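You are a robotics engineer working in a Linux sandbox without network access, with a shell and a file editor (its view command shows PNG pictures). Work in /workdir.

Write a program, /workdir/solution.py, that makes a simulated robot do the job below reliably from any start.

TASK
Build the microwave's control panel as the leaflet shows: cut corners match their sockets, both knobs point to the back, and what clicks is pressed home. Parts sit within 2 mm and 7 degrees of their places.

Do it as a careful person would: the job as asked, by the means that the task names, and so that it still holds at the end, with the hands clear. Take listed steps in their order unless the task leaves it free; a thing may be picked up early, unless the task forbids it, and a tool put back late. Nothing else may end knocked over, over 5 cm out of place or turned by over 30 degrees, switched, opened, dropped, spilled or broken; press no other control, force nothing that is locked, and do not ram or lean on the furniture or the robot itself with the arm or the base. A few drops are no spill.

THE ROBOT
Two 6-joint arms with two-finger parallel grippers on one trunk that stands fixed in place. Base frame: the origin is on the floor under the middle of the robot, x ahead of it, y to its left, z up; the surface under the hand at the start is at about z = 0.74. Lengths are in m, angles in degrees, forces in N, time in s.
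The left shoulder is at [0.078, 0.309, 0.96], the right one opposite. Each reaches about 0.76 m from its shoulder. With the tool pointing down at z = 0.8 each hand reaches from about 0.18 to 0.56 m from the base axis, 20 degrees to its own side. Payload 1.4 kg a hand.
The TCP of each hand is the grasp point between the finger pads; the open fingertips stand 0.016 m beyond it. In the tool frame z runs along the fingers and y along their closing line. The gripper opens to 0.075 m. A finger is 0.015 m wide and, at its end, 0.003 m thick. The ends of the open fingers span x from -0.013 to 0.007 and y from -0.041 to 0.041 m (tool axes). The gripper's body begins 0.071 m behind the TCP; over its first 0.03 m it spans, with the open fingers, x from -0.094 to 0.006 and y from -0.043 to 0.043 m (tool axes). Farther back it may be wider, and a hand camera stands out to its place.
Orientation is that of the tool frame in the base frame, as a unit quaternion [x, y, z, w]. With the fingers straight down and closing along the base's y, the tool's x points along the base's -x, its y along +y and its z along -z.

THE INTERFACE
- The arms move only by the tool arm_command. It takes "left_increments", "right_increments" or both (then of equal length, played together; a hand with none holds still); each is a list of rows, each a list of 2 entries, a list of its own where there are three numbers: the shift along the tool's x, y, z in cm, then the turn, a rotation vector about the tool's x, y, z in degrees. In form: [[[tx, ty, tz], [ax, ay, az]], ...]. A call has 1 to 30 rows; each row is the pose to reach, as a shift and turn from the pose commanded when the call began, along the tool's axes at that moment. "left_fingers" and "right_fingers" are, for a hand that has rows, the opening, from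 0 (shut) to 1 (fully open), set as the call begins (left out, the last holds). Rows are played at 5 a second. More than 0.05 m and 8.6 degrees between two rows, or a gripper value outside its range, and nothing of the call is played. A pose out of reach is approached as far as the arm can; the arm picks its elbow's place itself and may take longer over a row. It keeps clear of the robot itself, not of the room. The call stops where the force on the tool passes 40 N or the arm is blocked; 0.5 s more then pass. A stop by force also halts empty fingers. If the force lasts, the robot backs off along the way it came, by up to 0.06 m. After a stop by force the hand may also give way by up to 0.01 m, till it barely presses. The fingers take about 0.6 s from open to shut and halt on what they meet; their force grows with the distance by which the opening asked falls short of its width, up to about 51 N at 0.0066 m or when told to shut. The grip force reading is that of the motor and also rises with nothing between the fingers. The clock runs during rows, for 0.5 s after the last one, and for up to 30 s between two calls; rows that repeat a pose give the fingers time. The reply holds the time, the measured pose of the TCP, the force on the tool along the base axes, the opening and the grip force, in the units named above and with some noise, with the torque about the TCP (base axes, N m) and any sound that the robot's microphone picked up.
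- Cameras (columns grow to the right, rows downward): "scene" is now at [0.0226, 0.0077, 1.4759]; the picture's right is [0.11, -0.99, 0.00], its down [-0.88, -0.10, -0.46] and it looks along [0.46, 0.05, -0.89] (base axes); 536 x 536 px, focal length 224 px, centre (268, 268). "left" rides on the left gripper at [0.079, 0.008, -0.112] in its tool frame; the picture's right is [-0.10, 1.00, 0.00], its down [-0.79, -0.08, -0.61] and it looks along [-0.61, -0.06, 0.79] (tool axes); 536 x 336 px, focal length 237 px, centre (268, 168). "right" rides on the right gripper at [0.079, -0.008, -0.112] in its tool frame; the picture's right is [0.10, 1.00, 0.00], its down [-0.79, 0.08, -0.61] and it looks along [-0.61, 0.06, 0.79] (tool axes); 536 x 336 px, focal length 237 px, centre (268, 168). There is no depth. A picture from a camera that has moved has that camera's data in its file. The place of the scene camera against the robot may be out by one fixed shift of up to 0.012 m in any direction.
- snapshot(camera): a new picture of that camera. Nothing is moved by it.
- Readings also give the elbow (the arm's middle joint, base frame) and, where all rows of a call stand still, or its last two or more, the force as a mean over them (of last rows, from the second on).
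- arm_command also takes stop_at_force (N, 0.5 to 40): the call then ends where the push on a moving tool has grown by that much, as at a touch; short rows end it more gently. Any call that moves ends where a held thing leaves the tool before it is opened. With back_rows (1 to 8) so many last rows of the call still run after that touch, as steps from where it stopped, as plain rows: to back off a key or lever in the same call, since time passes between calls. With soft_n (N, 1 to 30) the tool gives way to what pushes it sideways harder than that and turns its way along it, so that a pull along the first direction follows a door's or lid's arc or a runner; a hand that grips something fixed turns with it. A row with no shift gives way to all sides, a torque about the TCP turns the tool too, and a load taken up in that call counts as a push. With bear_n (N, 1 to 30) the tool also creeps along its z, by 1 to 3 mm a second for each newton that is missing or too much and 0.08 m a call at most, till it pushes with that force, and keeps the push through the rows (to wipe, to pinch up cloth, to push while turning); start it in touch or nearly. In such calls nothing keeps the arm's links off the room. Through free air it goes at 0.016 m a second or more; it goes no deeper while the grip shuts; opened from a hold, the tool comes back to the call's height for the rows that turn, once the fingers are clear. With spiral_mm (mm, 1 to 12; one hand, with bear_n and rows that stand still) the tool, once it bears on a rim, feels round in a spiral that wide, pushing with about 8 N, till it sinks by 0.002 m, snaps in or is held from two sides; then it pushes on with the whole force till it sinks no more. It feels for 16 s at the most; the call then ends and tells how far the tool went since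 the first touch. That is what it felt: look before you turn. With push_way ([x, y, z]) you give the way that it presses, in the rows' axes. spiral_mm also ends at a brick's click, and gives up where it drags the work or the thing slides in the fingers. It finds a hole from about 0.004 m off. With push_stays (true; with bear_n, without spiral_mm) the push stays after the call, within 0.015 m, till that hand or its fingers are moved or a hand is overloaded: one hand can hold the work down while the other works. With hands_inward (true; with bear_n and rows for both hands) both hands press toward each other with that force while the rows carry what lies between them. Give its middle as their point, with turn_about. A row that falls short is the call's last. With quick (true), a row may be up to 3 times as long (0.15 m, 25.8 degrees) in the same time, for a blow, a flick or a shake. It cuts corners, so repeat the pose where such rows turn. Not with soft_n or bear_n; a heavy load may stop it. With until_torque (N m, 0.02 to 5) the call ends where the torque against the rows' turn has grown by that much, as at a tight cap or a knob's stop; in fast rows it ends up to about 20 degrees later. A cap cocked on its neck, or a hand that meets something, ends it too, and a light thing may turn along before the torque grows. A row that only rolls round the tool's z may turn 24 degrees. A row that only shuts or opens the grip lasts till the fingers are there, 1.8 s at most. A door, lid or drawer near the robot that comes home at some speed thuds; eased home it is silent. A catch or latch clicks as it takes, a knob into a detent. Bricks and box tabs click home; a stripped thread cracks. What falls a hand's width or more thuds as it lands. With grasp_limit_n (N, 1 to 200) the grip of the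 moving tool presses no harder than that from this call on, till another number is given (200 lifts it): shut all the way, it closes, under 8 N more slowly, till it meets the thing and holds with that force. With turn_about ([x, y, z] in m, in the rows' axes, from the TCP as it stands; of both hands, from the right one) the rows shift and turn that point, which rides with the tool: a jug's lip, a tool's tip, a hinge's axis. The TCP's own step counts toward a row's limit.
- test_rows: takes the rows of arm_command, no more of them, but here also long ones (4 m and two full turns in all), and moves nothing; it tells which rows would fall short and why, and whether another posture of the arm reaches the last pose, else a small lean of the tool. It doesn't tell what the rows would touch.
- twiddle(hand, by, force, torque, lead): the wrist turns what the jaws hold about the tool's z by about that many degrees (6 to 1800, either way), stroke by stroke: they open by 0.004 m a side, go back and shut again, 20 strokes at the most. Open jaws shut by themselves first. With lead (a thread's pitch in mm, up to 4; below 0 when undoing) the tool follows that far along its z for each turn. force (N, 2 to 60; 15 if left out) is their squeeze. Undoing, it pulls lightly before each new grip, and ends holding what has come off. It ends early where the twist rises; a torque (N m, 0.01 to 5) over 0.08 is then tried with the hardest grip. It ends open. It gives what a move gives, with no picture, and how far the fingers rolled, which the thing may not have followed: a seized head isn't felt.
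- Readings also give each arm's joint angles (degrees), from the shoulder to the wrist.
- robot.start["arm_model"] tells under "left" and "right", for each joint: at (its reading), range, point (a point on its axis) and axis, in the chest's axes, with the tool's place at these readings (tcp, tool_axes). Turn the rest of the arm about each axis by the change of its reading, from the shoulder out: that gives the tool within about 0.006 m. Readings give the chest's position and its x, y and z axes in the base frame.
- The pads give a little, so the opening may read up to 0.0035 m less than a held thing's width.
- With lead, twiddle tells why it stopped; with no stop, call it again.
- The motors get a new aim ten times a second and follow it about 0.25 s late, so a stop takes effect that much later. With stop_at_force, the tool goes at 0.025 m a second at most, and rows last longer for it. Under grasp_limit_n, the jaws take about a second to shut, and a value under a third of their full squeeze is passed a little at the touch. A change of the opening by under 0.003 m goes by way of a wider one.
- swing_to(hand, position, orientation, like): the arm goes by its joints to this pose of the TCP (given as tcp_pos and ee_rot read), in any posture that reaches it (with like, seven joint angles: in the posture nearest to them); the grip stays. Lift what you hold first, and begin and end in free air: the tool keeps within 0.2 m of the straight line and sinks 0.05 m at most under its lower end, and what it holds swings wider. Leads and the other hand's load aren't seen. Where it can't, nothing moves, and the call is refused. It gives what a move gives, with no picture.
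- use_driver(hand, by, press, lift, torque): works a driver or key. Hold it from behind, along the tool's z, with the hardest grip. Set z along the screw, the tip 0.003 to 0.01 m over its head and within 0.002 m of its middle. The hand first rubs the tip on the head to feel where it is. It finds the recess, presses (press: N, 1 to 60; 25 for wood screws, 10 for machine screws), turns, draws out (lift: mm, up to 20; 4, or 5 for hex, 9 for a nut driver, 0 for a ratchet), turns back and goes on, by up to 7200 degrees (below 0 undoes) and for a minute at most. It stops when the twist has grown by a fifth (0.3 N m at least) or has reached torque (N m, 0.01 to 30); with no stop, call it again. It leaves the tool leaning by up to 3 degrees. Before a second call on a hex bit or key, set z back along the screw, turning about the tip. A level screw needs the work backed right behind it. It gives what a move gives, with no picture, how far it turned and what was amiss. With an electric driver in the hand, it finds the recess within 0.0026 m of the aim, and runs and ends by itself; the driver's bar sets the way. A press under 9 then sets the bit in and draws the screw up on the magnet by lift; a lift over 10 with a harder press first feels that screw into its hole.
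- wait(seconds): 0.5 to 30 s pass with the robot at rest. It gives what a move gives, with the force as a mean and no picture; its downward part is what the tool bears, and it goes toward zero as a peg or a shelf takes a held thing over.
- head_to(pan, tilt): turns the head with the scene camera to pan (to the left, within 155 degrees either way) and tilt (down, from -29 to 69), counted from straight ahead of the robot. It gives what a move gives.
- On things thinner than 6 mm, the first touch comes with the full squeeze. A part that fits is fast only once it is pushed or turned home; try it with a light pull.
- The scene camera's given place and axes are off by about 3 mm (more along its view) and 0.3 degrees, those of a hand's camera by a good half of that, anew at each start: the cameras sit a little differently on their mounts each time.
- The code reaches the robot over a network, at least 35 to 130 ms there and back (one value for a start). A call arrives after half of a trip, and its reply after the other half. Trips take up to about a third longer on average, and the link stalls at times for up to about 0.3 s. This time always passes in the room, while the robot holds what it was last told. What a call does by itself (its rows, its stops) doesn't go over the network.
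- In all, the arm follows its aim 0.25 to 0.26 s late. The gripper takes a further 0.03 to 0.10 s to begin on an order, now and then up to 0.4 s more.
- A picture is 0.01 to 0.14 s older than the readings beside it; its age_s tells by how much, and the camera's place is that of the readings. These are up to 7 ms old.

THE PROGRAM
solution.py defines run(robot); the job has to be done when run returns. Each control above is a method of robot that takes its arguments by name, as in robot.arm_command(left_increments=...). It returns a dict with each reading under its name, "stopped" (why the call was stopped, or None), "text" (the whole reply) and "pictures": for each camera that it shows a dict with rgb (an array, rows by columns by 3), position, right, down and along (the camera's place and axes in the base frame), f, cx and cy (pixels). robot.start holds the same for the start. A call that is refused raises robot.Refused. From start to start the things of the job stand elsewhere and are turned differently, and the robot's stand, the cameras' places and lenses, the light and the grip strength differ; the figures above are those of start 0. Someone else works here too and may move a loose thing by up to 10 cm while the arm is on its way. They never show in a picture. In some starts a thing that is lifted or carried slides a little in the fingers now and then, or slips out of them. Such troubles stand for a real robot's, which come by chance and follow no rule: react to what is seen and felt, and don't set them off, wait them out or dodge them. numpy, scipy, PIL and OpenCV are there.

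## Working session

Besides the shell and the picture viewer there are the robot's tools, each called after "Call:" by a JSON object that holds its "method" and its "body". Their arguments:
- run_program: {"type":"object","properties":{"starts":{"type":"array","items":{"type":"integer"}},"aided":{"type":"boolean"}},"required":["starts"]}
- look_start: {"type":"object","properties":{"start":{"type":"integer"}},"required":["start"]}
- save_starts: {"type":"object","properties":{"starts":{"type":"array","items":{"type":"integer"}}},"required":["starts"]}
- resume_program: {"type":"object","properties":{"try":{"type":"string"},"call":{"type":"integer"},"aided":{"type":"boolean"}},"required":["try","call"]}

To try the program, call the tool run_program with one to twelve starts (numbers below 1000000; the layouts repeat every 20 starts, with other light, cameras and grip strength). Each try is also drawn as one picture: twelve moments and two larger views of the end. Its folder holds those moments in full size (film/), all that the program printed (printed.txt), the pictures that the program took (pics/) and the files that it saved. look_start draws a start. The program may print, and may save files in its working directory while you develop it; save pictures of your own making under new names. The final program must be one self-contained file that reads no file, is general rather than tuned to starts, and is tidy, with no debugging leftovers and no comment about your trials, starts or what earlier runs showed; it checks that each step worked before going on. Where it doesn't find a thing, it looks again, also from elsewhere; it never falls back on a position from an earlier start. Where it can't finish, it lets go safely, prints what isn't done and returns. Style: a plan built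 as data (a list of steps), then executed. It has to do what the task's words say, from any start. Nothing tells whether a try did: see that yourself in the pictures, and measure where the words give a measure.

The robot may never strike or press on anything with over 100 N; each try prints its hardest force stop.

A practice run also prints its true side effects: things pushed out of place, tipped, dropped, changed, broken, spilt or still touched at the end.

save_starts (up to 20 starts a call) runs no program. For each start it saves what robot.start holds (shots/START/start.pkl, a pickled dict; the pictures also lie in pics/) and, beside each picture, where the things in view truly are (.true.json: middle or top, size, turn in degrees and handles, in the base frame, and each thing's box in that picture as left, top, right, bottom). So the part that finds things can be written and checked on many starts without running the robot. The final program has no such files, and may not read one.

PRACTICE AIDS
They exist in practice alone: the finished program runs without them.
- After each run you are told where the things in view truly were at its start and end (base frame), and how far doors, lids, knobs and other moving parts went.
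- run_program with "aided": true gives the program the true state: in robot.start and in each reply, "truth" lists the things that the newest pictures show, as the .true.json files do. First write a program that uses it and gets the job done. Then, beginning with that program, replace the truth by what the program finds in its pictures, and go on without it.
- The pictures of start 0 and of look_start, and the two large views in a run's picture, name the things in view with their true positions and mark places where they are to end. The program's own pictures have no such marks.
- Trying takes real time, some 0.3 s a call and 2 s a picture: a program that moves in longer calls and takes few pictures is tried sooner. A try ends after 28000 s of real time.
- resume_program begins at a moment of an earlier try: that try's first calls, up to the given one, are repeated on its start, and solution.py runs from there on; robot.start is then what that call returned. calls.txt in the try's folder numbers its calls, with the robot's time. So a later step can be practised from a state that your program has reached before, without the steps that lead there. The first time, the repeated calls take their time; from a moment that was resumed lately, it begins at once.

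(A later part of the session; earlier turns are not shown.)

```bash
cd /workdir; for r in runs/045_*; do echo "$(basename $r): $(grep TROUBLE $r/log.txt | sed -E 's/^c[0-9]+ (v[0-9]+) TROUBLE (the )?/\1 /' | cut -c1-48 | head -6 | tr '\n' ';')"; done
```

```text
045_start122: v146 stop keycap is not where it was;
045_start124: v92 fingers do not get down beside the timer;v97 fingers do not get down beside the timer;v115 selector is not where it was;
045_start126: v51 fingers do not get down beside the fuse;
045_start128: v92 left arm was stopped: stopped in row 10 (lef;v216 small knob does not sit right;
045_start129: v80 display module is not where it was;v168 start keycap does not sit right;v229 right arm was stopped: stopped in row 9 (ri;v302 large knob is nowhere to be seen;
045_start130: v110 selector is not where it was;
045_start131: v99 timer is not where it was;
045_start132: 
045_start133: 
045_start134: v66 relay lies another way round;v169 left arm was stopped: stopped in row 5 (lef;v215 small knob does not go in;
045_start159: v75 display module is not where it was;
045_start179: v81 fingers missed the display module;v149 display module is nowhere to be seen;
```

```bash
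cd /workdir && ls && wc -l src/*.py && ls runs | tail -15
```

```text
build.sh
dev
final.sh
final_041.py
log.txt
pics
runs
shots
solution.py
src
src_024
src_027
src_028
src_029
src_030
src_031
src_034
src_040
src_041
src_045
start0
   106 src/a_geometry.py
    84 src/b_shapes.py
   160 src/c_parts.py
    40 src/d_kinematics.py
   165 src/e_fitting.py
   268 src/f_arm.py
   355 src/g_seeing.py
    96 src/h_planning.py
   174 src/i_routes.py
   339 src/j_handling.py
   237 src/k_fallen.py
   277 src/k_seating.py
   209 src/l_job.py
    24 src/m_run.py
  2534 total
044_start108
044_start109
044_start110
045_start122
045_start124
045_start126
045_start128
045_start129
045_start130
045_start131
045_start132
045_start133
045_start134
045_start159
045_start179
```

```bash
cd /workdir && cat src/f_arm.py src/i_routes.py
```

```text
# ---------------------------------------------------------------- the arms

TABLE_HEIGHT = 740.0
FULL_OPENING, EMPTY = 75.0, 2.5
STIFFNESS = np.array([80.0, 80, 80, 10, 10, 10])
FRICTION = np.array([0.27, 0.9, 0.65, 0.4, 0.35, 0.36])
BACKLASH = np.array([0.13, 0.05, 0.0, 0.0, 0.08, 0.05])
JOINT_GRAIN = np.array([0.03, 0.06, 0.1, 0.12, 0.1, 0.25])
# An arm's errors: joint offsets, shift and tilt of its root, nudge of its camera, backlash.
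ERROR_SIGMAS = np.r_[[3.0] * 6, 5, 5, 10, 0.2, 0.2, 0.3, 0.3, 0.8, 0.15, 0.15, 0.15, [0.05] * 6]
# The hand as balls (x, y, z and radius) and the trunk's front corner, as the robot keeps them apart.
HAND_BALLS = np.array([(75, 0, -126, 24)] + [(x, side * y, z, radius) for side in (-1, 1)
                                             for x, y, z, radius in ((-77, 42, -52, 25), (-10, 42, -52, 25), (-5, 39, 12, 13))], float)
TRUNK_CORNER = np.array([161.0, 430.0, TABLE_HEIGHT + 124])


class Trouble(Exception):
    """Something went other than planned; the step is taken up again from what can be seen."""


class Stopped(Trouble):
    """The robot ended a move by itself."""


class Shifted(Trouble):
    """The held part is not seen where the fingers took it."""


class Missing(Trouble):
    """A part is not found anywhere, so there is no use in trying again."""


class Arm:
    """Moves one soft arm to world poses, allowing for its calibration errors and for the friction in its joints."""

    def __init__(self, robot, side, sounds):
        self.robot, self.side, self.sounds = robot, side, sounds
        start = robot.start
        first, second = 1000 * (start['chest position'] + np.array(start['arm_model'][side]['point'][:2]) @ start['chest axes'])
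        self.root = frame([first[0], first[1], second[2]])
        self.outward = np.sign(first[1])
        self.errors = np.zeros(len(ERROR_SIGMAS))
        self.friction, self.sag, self.way, self.load = FRICTION.copy(), np.zeros(6), np.zeros(6), np.zeros(6)
        self.sightings, self.held, self.in_hand, self.hand_doubt = [], None, None, None
        self.read(start)
        self.aim, self.adrift = self.q.copy(), False
        picture = start['pictures'][side]
        axes = Rotation.from_matrix(np.c_[picture['right'], picture['down'], picture['along']]).as_matrix()
        self.given_mount = inv(self.root @ forward(self.q)) @ frame(1000 * np.array(picture['position']), axes)

    def read(self, reply):
        tool = frame(1000 * np.array(reply[f'{self.side}_tcp_pos']), Rotation.from_quat(reply[f'{self.side}_ee_rot']).as_matrix())
        self.q = inverse(inv(self.root) @ tool)
        self.opening = 1000 * reply[f'{self.side}_opening']
        self.reply = reply
        self.sounds += re.findall('snap|pop', ' '.join(re.findall('heard:.*', reply['text'])))

    def picture(self):
        """A picture from the hand's camera. Far out, the arm takes longer to come to rest."""
        if self.q[2] < 50:
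            self.read(self.robot.wait(seconds=0.5))
            DBG['calls'] += 1  #D
        reply = self.robot.snapshot(camera=self.side)
        trace_truth(reply)  #D
        return reply['pictures'][self.side]

    def footing(self, errors):
        tilt = np.concatenate([errors[..., 6:11], np.zeros_like(errors[..., :1])], -1)
        return raised(self.root, -TABLE_HEIGHT) @ nudge(tilt)

    @staticmethod
    def true_joints(q, aim, errors):
        return q + errors[..., :6] - (BACKLASH + errors[..., 17:]) * np.tanh((aim - q) / 0.15)

    def camera_for(self, q, aim, errors):
        return self.footing(errors) @ forward(self.true_joints(q, aim, errors)) @ self.given_mount @ nudge(errors[..., 11:17])

    @property
    def joints(self):
        return self.true_joints(self.q, self.aim, self.errors)

    @property
    def mount(self):
        return self.given_mount @ nudge(self.errors[11:17])

    @property
    def pose(self):
        return self.pose_at(self.joints)

    def pose_at(self, joints):
        return self.footing(self.errors) @ forward(joints)

    def joints_at(self, T):
        """The true joint angles for these poses. The elbow is kept bent, as the stretched arm cannot be steered."""
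        return inverse(inv(self.footing(self.errors)) @ T, JOINT_LOW[2] + self.errors[2])

    def leeway(self, T):
        """How far the joints stay from their limits at these poses."""
        read = inverse(inv(self.footing(self.errors)) @ T) - self.errors[:6]
        return np.minimum(read - JOINT_LOW, JOINT_HIGH - read).min(-1)

    def room(self, joints):
        """How far the hand stays from the trunk and from the arm's own pillar, going by the readings."""
        P = apply(self.root @ forward(joints - self.errors[:6]), HAND_BALLS[:, :3])
        slab = np.linalg.norm(np.maximum(np.where([False, True, False], np.abs(P), P) - TRUNK_CORNER, 0), axis=-1)
        pillar = np.maximum(np.linalg.norm(P[..., :2] - self.root[:2, 3], axis=-1) - 60, P[..., 2] - self.root[2, 3] - 30)
        return (np.minimum(slab, pillar) - HAND_BALLS[:, 3]).min(-1)

    def play(self, aims, opening=None, **options):
        """Sends joint aims as rows, with more between those that lie far apart, and notes what is heard meanwhile."""
        if opening is not None:
            options[f'{self.side}_fingers'] = float(np.clip(opening / FULL_OPENING, 0, 1))
        aims = np.vstack([self.aim, aims])
        steps = gap(forward(aims[:-1]), forward(aims[1:]))
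        counts = np.maximum(np.linalg.norm(steps[:, :3], axis=1) // 44, np.linalg.norm(steps[:, 3:], axis=1) // 7.5) + 1
        aims = between(aims, np.r_[0, np.cumsum(counts)], np.arange(1, counts.sum() + 1))
        for rows in np.array_split(aims, -(-len(aims) // 30)):
            try:
                reply = self.robot.arm_command(**{f'{self.side}_increments': as_rows(gap(forward(self.aim), forward(rows)))}, **options)
            except self.robot.Refused as refusal:
                raise Trouble(f'a move of the {self.side} arm was refused: {refusal}') from None
            self.read(reply)
            self.aim = rows[-1]
            trace_call(self, reply)  #D
            self.adrift |= bool(reply['stopped']) or 'out of reach' in reply['text']
            if reply['stopped']:
                self.aim, self.way, self.load = self.q.copy(), np.zeros(6), np.zeros(6)
                raise Stopped(f"the {self.side} arm was stopped: {reply['stopped']}")
            if any(float(length) > 0.0025 for length in re.findall(r'short by ([\d.]+) m', reply['text'])):
                raise Trouble(f'the {self.side} arm fell short')

    def realign(self):
        """Makes sure, in free air, that the robot's commanded pose is the aim on record."""
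        if not self.adrift:
            return
        T = self.root @ forward(self.q)
        with suppress(self.robot.Refused):
            reply = self.robot.swing_to(hand=self.side, position=(T[:3, 3] / 1000).tolist(), like=list(self.reply[f'{self.side}_joint angles']),
                                        orientation=Rotation.from_matrix(T[:3, :3]).as_quat().tolist())
            self.aim, self.way, self.load, self.adrift = self.q.copy(), np.zeros(6), np.zeros(6), False
            self.read(reply)
            trace_call(self, self.reply)  #D
            note('NOTE realigned', self.aim - self.q)  #D

    def relax(self):
        """Takes all push off the hand where it stands."""
        aim, self.way, self.load = self.q + self.sag, np.zeros(6), np.zeros(6)
        self.play(np.linspace(self.aim, aim, 4)[1:])

    @staticmethod
    def pushing(joints, force, at):
        """The joints are springs, so aiming them off by the torque that a force at the tool's point needs gives it without tilting the hand."""
        J = jacobian(joints)
        torque = J[:3].T @ force + np.radians(J[3:].T @ np.cross(forward(joints)[:3, :3] @ at, force))
        return np.degrees(np.degrees(torque) / 1000 / STIFFNESS)

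    def aims_along(self, path):
        """The aims for true joint angles: each joint is aimed past its goal by what friction holds back. Also tells which joints move."""
        before = self.joints
        aims, aim, turned_at = [], self.aim - self.load, before
        for joints in path:
            moving = np.abs(joints - turned_at) > JOINT_GRAIN
            self.way = np.where(moving, np.sign(joints - turned_at), self.way)
            turned_at = np.where(moving, joints, turned_at)
            bearing = 0 if self.held is None else self.pushing(joints, self.held.kind.weight * UP, self.in_hand[:3, 3])
            aim = np.where(turned_at != before, joints - self.errors[:6] + self.sag + bearing + self.way * self.friction, aim)
            aims.append(aim)
        return np.array(aims), turned_at != before

    def follow(self, path, opening=None, pace=1.0, learn=True):
        """Goes along true joint angles, easing in and out, and learns from where the joints come to rest."""
        path = np.vstack([self.joints, path])
        poses = forward(path)
        steps = gap(poses[:-1], poses[1:])
        effort = np.max([np.linalg.norm(steps[:, :3], axis=1) / 36, np.linalg.norm(steps[:, 3:], axis=1) / 5.5,
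                         np.abs(np.diff(path, axis=0)).max(1) / 9], axis=0) / pace
        marks = np.r_[0, np.cumsum(effort + 1e-9)]
        count = 1
        while (strides := np.minimum(1, np.minimum(0.4 * np.arange(1, count + 1), 0.06 * 2.5 ** np.arange(count)[::-1]))).sum() < marks[-1]:
            count += 1
        aims, moved = self.aims_along(between(path, marks, np.cumsum(strides) / strides.sum() * marks[-1]))
        before = (self.q, self.aim, self.sag, self.friction, path[0])  #D
        self.load = np.zeros(6)
        self.play(aims, opening)
        trace_move(self, before, aims, path, moved, learn)  #D
        if learn:
            miss = np.where(moved, path[-1] - self.joints, 0).clip(-0.6, 0.6)
            self.friction = (self.friction + 0.06 * self.way * miss).clip(0.4 * FRICTION, 2 * FRICTION)
            self.sag = (self.sag + 0.3 * miss).clip(-3, 3)

    def work(self, strokes, at):
        """Goes through strokes of (rows, tool pose, force), pushing with that world force at the tool's point `at`."""
        keys = [np.r_[self.joints, self.load]] + [np.r_[self.joints_at(T), self.pushing(self.joints_at(T), force, at)] for _, T, force in strokes]
        marks = np.cumsum([0] + [rows for rows, _, _ in strokes])
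        path, loads = np.hsplit(between(np.array(keys), marks, np.arange(1, marks[-1] + 1)), 2)
        aims, self.load = self.aims_along(path)[0] + loads, loads[-1]
        self.play(aims)

    def glide(self, T, opening=None, pace=0.6, learn=True):
        """Goes straight to a pose."""
        if self.leeway(T) < -4:
            raise Trouble(f'the {self.side} arm does not reach there')
        way = gap(self.pose, T)
        count = int(np.linalg.norm(way) / 10) + 1
        path = self.joints_at(self.pose @ nudge(np.outer(np.arange(1, count + 1) / count, way)))
        self.follow(path, opening, pace, learn)

    def settle(self, T, sideways, upward):
        for _ in range(5):
            miss = self.pose[:3, 3] - T[:3, 3]
            note('  settle', miss)  #D
            if np.hypot(*miss[:2]) < sideways and abs(miss[2]) < upward:
                break
            self.glide(T, pace=0.2)

    def grip(self, opening, **options):
        self.play([self.aim] * 4, opening, **options)

    def allows(self, path):
        """Whether the robot would go along these joint angles without meeting itself."""
        steps = gap(forward(self.aim), forward(path - self.errors[:6]))
        try:
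            text = self.robot.test_rows(**{f'{self.side}_increments': as_rows(steps)})['text']
        except self.robot.Refused:
            return False
        DBG['calls'] += 1  #D
        if 'short' in text: note('  test', text)  #D
        return 'short' not in text


def between(points, marks, times):
    return np.stack([np.interp(times, marks, column) for column in points.T], -1)


def as_rows(steps):
    """Rows for the robot; a turn that passes 180 degrees is carried on, not folded back."""
    for before, step in zip(steps, steps[1:]):
        if np.linalg.norm(step[3:] - before[3:]) > 200:
            step[3:] -= 360 * unit(step[3:])
    return [[(step[:3] / 10).tolist(), step[3:].tolist()] for step in steps]


def calibrate(arms, board, board_sigmas, rounds):
    """Fits both arms' errors and the board's place to the sightings of the board. Returns the place and the covariance."""
    count = len(ERROR_SIGMAS)
    x = np.concatenate([arm.errors for arm in arms] + [np.zeros(3)])
    prior = knowledge(*ERROR_SIGMAS, *ERROR_SIGMAS, *board_sigmas)
    for _ in range(rounds):
        normal, slope = prior.copy(), -prior @ x
        for i, arm in enumerate(arms):
            if not arm.sightings:
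                continue
            q, aim, camera, whitener = (np.array(column) for column in zip(*arm.sightings))
            columns = np.r_[i * count + np.arange(count), 2 * count + np.arange(3)]
            trials = (x[columns] + np.vstack([np.zeros(len(columns)), 1e-3 * np.eye(len(columns))]))[:, None]
            place = board @ frame(trials[..., -3:] * [1, 1, 0], yaw=trials[..., -1])
            miss = (whitener @ gap(place @ camera, arm.camera_for(q, aim, trials[..., :count]))[..., None])[..., 0]
            size = np.linalg.norm(miss[0], axis=1, keepdims=True)
            miss /= np.sqrt(1 + (size / max(4, 2 * np.median(size))) ** 2)
            J = (miss[1:] - miss[0]).reshape(len(columns), -1) / 1e-3
            normal[np.ix_(columns, columns)] += J @ J.T
            slope[columns] -= J @ miss[0].ravel()
        x = x + np.linalg.solve(normal, slope)
    for i, arm in enumerate(arms):
        arm.errors = x[i * count:(i + 1) * count]
    return board @ frame([x[-3], x[-2], 0], yaw=x[-1]), np.linalg.inv(normal)


# ---------------------------------------------------------------- choosing grips and places to change grip

PITCHES, FAR_PITCHES = (-20, -6, 8, 16, 23, 30, 37, 43, 48, 53), (43, 48, 52, 54.5, 56.5, 58, 59.5)
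SPOTS = lattice(np.arange(250, 680, 40), np.arange(-440, 441, 40), [0])
HOP, HOVER = 1.0, 45.0


def grasp(grip, pitch):
    """The tool pose, in the part's frame, with the pads about the grip's point and the fingertips at their height."""
    R = pointing(grip.heading, pitch)
    pad = PAD @ R.T
    lowest = pad[:, 2].min()
    middle = pad[pad[:, 2] < lowest + 6].mean(0)
    middle += grip.short * turn(2, grip.heading)[:, 0]
    return frame([grip.x - middle[0], -middle[1], grip.tip - lowest], R)


def far_grips(kind):
    """Grips that gain reach by taking a part high up and short of its middle, but never on a slope that would squeeze it away."""
    margin = max(7, 0.2 * kind.size[:2].min() + 3.5) if kind.period == 360 else 7
    return [replace(grip, tip=tip, seats=False, short=short)
            for grip, neighbour in zip(kind.grips, kind.grips[1:] + kind.grips[:1]) if kind not in (FUSE, FASCIA)
            for short in {*np.linspace(0, 4 if kind.round else max(0, neighbour.width / 2 - margin), 3)}
            for tip in {grip.tip, max(kind.top - 7, grip.tip), kind.top - 4.5}]


def skews(kind, grip):
    """By which angles the fingers may be set askew; they turn the part as they shut."""
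    if kind.round:
        return np.array([0] if grip.seats else [0, -10, 10])
    return np.array([0] if kind in (FUSE, FASCIA) or grip.short else [0, -10, 10, -20, 20, -32, 32])


def strain(arm, T, opening, terrain):
    """What it costs to have the hand at these poses; infinite where it is out of reach or would touch something."""
    cost = np.full(len(T), np.inf)
    index = np.flatnonzero(arm.leeway(T) > 3)
    T = T[index]
    leeway = np.minimum(arm.leeway(T), arm.leeway(raised(T, 30)) + 3)
    body = terrain.clearance(T, HAND_POINTS, -2)
    pitch = np.degrees(np.arcsin(-T[:, 2, 0]))
    room = np.minimum(arm.room(arm.joints_at(T)), arm.room(arm.joints_at(raised(T, HOVER))))
    cramped = np.maximum(0, 230 - apart(T @ frame(-WRIST_TO_TCP), arm.root)) / 100 + np.maximum(0, 1.2 - room / 25)
    clear = (leeway > 3) & (body > 3) & (room > 3) & (terrain.clearance(T, finger_points(opening), -4) > 0)
    cost[index[clear]] = (((pitch - 19) / 42) ** 2 + np.maximum(0, 1 - leeway / 18) + np.maximum(0, 1 - body / 20) + cramped)[clear]
    return cost


@dataclass(eq=False)
class Hold:
    """A way to hold a part: the arm, the tool's pose in the part's frame, the grip and the cost of going on from there."""
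    arm: Arm
    tool: np.ndarray
    grip: Grip
    onward: float = np.inf

    @property
    def pitch(self):
        return np.degrees(np.arcsin(-self.tool[2, 0]))

    @property
    def skew(self):
        return abs(wrap(yaw_of(self.tool @ frame(yaw=90)) + 90 - self.grip.heading, 180))

    @property
    def seats(self):
        """Whether the part can be seated this way; from a flatter hand the camera sees too little."""
        return self.grip.seats and self.pitch < 46

    def likeness(self, other):
        return (other.arm is self.arm and other.grip == self.grip) * (0.4 + 0.4 * (abs(other.pitch - self.pitch) < 4))


class Ground:
    """The table as it is for one part: what else stands there, and the spots where the part could be set down."""

    def __init__(self, bench, kind, others):
        self.kind = kind
        self.table, self.sockets, self.room = (Terrain(bench.board, others, margin) for margin in (3.0, 0.5, 16.0))

    def free_spots(self):
        spots = frame(SPOTS[:, None], yaw=np.arange(0, self.kind.period, 30)).reshape(-1, 4, 4)
        feet = apply(spots, foot_points(self.kind))
        return spots[((self.room.under(feet) == 0) & (feet[..., 0] > 215) & (feet[..., 0] < 710) & (np.abs(feet[..., 1]) < 520)).all(1)]

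    def staging(self, hold, spots):
        tool = raised(hold.tool, max(0, 2 - apply(hold.tool, HAND_POINTS)[:, 2].min()))
        return strain(hold.arm, spots @ tool, min(hold.grip.width + 0.9 * hold.grip.room, FULL_OPENING), self.table)

    def hidden(self, pose, camera):
        """Whether something stands between the camera and the part."""
        line = np.linspace(apply(pose, [0, 0, 0.7 * min(self.kind.size[2], 22)]), camera[:3, 3], 40)
        return (line[:, 2] < self.sockets.under(line)).any()

    def rests(self, hold, origin, spots=None, onward=0.0):
        """The best spots to set the held part down: cost, pose and that it is no seat."""
        spots = self.free_spots() if spots is None else spots
        costs = self.staging(hold, spots) + onward + apart(spots, origin) / 1000
        return [(costs[i], spots[i], False) for i in np.argsort(costs)[:12] if np.isfinite(costs[i])]


class Routes(Ground):
    """The cheapest ways to bring a part to one of its seats, setting it down on the table to change grip where that helps.

    With no seats given, any free spot is the goal.
    """

    def __init__(self, bench, kind, others, seats=np.empty((0, 4, 4))):
        super().__init__(bench, kind, others)
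        self.arms, self.seats, self.spots, self.from_spot = bench.arms, seats, None, None
        self.holds = [Hold(arm, grasp(grip, pitch), grip) for arm in bench.arms for grip in kind.grips for pitch in PITCHES]
        for hold in self.holds:
            hold.onward = self.seating(hold).min(initial=np.inf)

    def seating(self, hold):
        """The cost of each seat with this hold. The fuse is let go on top of its clips."""
        tools = raised(self.seats, 6 * (self.kind is FUSE)) @ hold.tool
        room, price = (11, 3.0) if self.kind in KEYS else (7, 0.0 if self.kind is FUSE else 1.4)
        tight = self.table.clearance(tools, finger_points(hold.grip.width + room)) < 0
        return 1.5 * strain(hold.arm, tools, hold.grip.width + 2.5, self.sockets) + price * tight + (0 if hold.seats else np.inf)

    def widen(self):
        """Adds the ways that lead over the table."""
        if self.spots is not None:
            return
        self.spots = self.free_spots()
        costs = np.array([self.staging(hold, self.spots) for hold in self.holds])
        onward = np.array([hold.onward for hold in self.holds])
        for _ in range(4):
            self.from_spot = HOP + (costs + onward[:, None]).min(0, initial=np.inf if len(self.seats) else 0)
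            onward = np.minimum(onward, (costs + self.from_spot).min(1, initial=np.inf))
        for hold, cost in zip(self.holds, onward):
            hold.onward = cost

    def far_holds(self, thing):
        holds = [Hold(arm, grasp(grip, pitch), grip) for arm in self.arms for grip in far_grips(self.kind) for pitch in FAR_PITCHES]
        holds = [hold for hold in holds if hold.arm.leeway(thing.pose @ frame(yaw=skews(self.kind, hold.grip)) @ hold.tool).max() > 0]
        for hold in holds:
            hold.onward = (self.staging(hold, self.spots) + self.from_spot).min(initial=np.inf) + 0.3
            hold.onward += 2 / (self.kind.top - hold.grip.tip) + hold.grip.short / 18
        return holds

    def picks(self, thing):
        """Ways to take the part up, the best first: cost, hold and opening. Rarer ways are weighed only where the plain ones are poor."""
        found = self.takes(thing, self.holds)
        if not found or found[0][0] > HOP + 0.3:
            self.widen()
            found = self.takes(thing, self.holds)
        if not found or found[0][0] > HOP + 2.2:
            found = self.takes(thing, self.holds + self.far_holds(thing))
        return found

    def takes(self, thing, holds):
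        """Prices these holds at a few skews and openings."""
        found, pose, kind = [], thing.pose, self.kind
        for hold in (hold for hold in holds if np.isfinite(hold.onward)):
            for skew in skews(kind, hold.grip):
                tool, askew = frame(yaw=skew) @ hold.tool, 0 if kind.round else abs(skew)
                for room, price in ((1, 0), (0.7, 0.3), (0.45, 0.8)) if hold.arm.leeway(pose @ tool) > 3 else ():
                    opening = min(hold.grip.width + room * hold.grip.room + 0.3 * askew, FULL_OPENING)
                    cost = strain(hold.arm, (pose @ tool)[None], opening, self.table)[0] + price + (askew / 9) ** 1.3
                    cost += 0.7 * self.hidden(pose, pose @ tool @ hold.arm.given_mount) + sum(map(hold.likeness, thing.tried))
                    found.append((cost + hold.onward, Hold(hold.arm, tool, hold.grip), opening))
        return sorted((entry for entry in found if np.isfinite(entry[0])), key=lambda entry: entry[0])

    def puts(self, hold, origin):
        """Where to take the held part, the best first: cost, pose and whether that is a seat."""
        found = [(cost, pose, True) for cost, pose in zip(self.seating(hold), self.seats) if np.isfinite(cost)]
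        if not found or min(entry[0] for entry in found) > HOP + 0.6:
            self.widen()
            found += self.rests(hold, origin, self.spots, self.from_spot)
        return sorted(found, key=lambda entry: entry[0])
```

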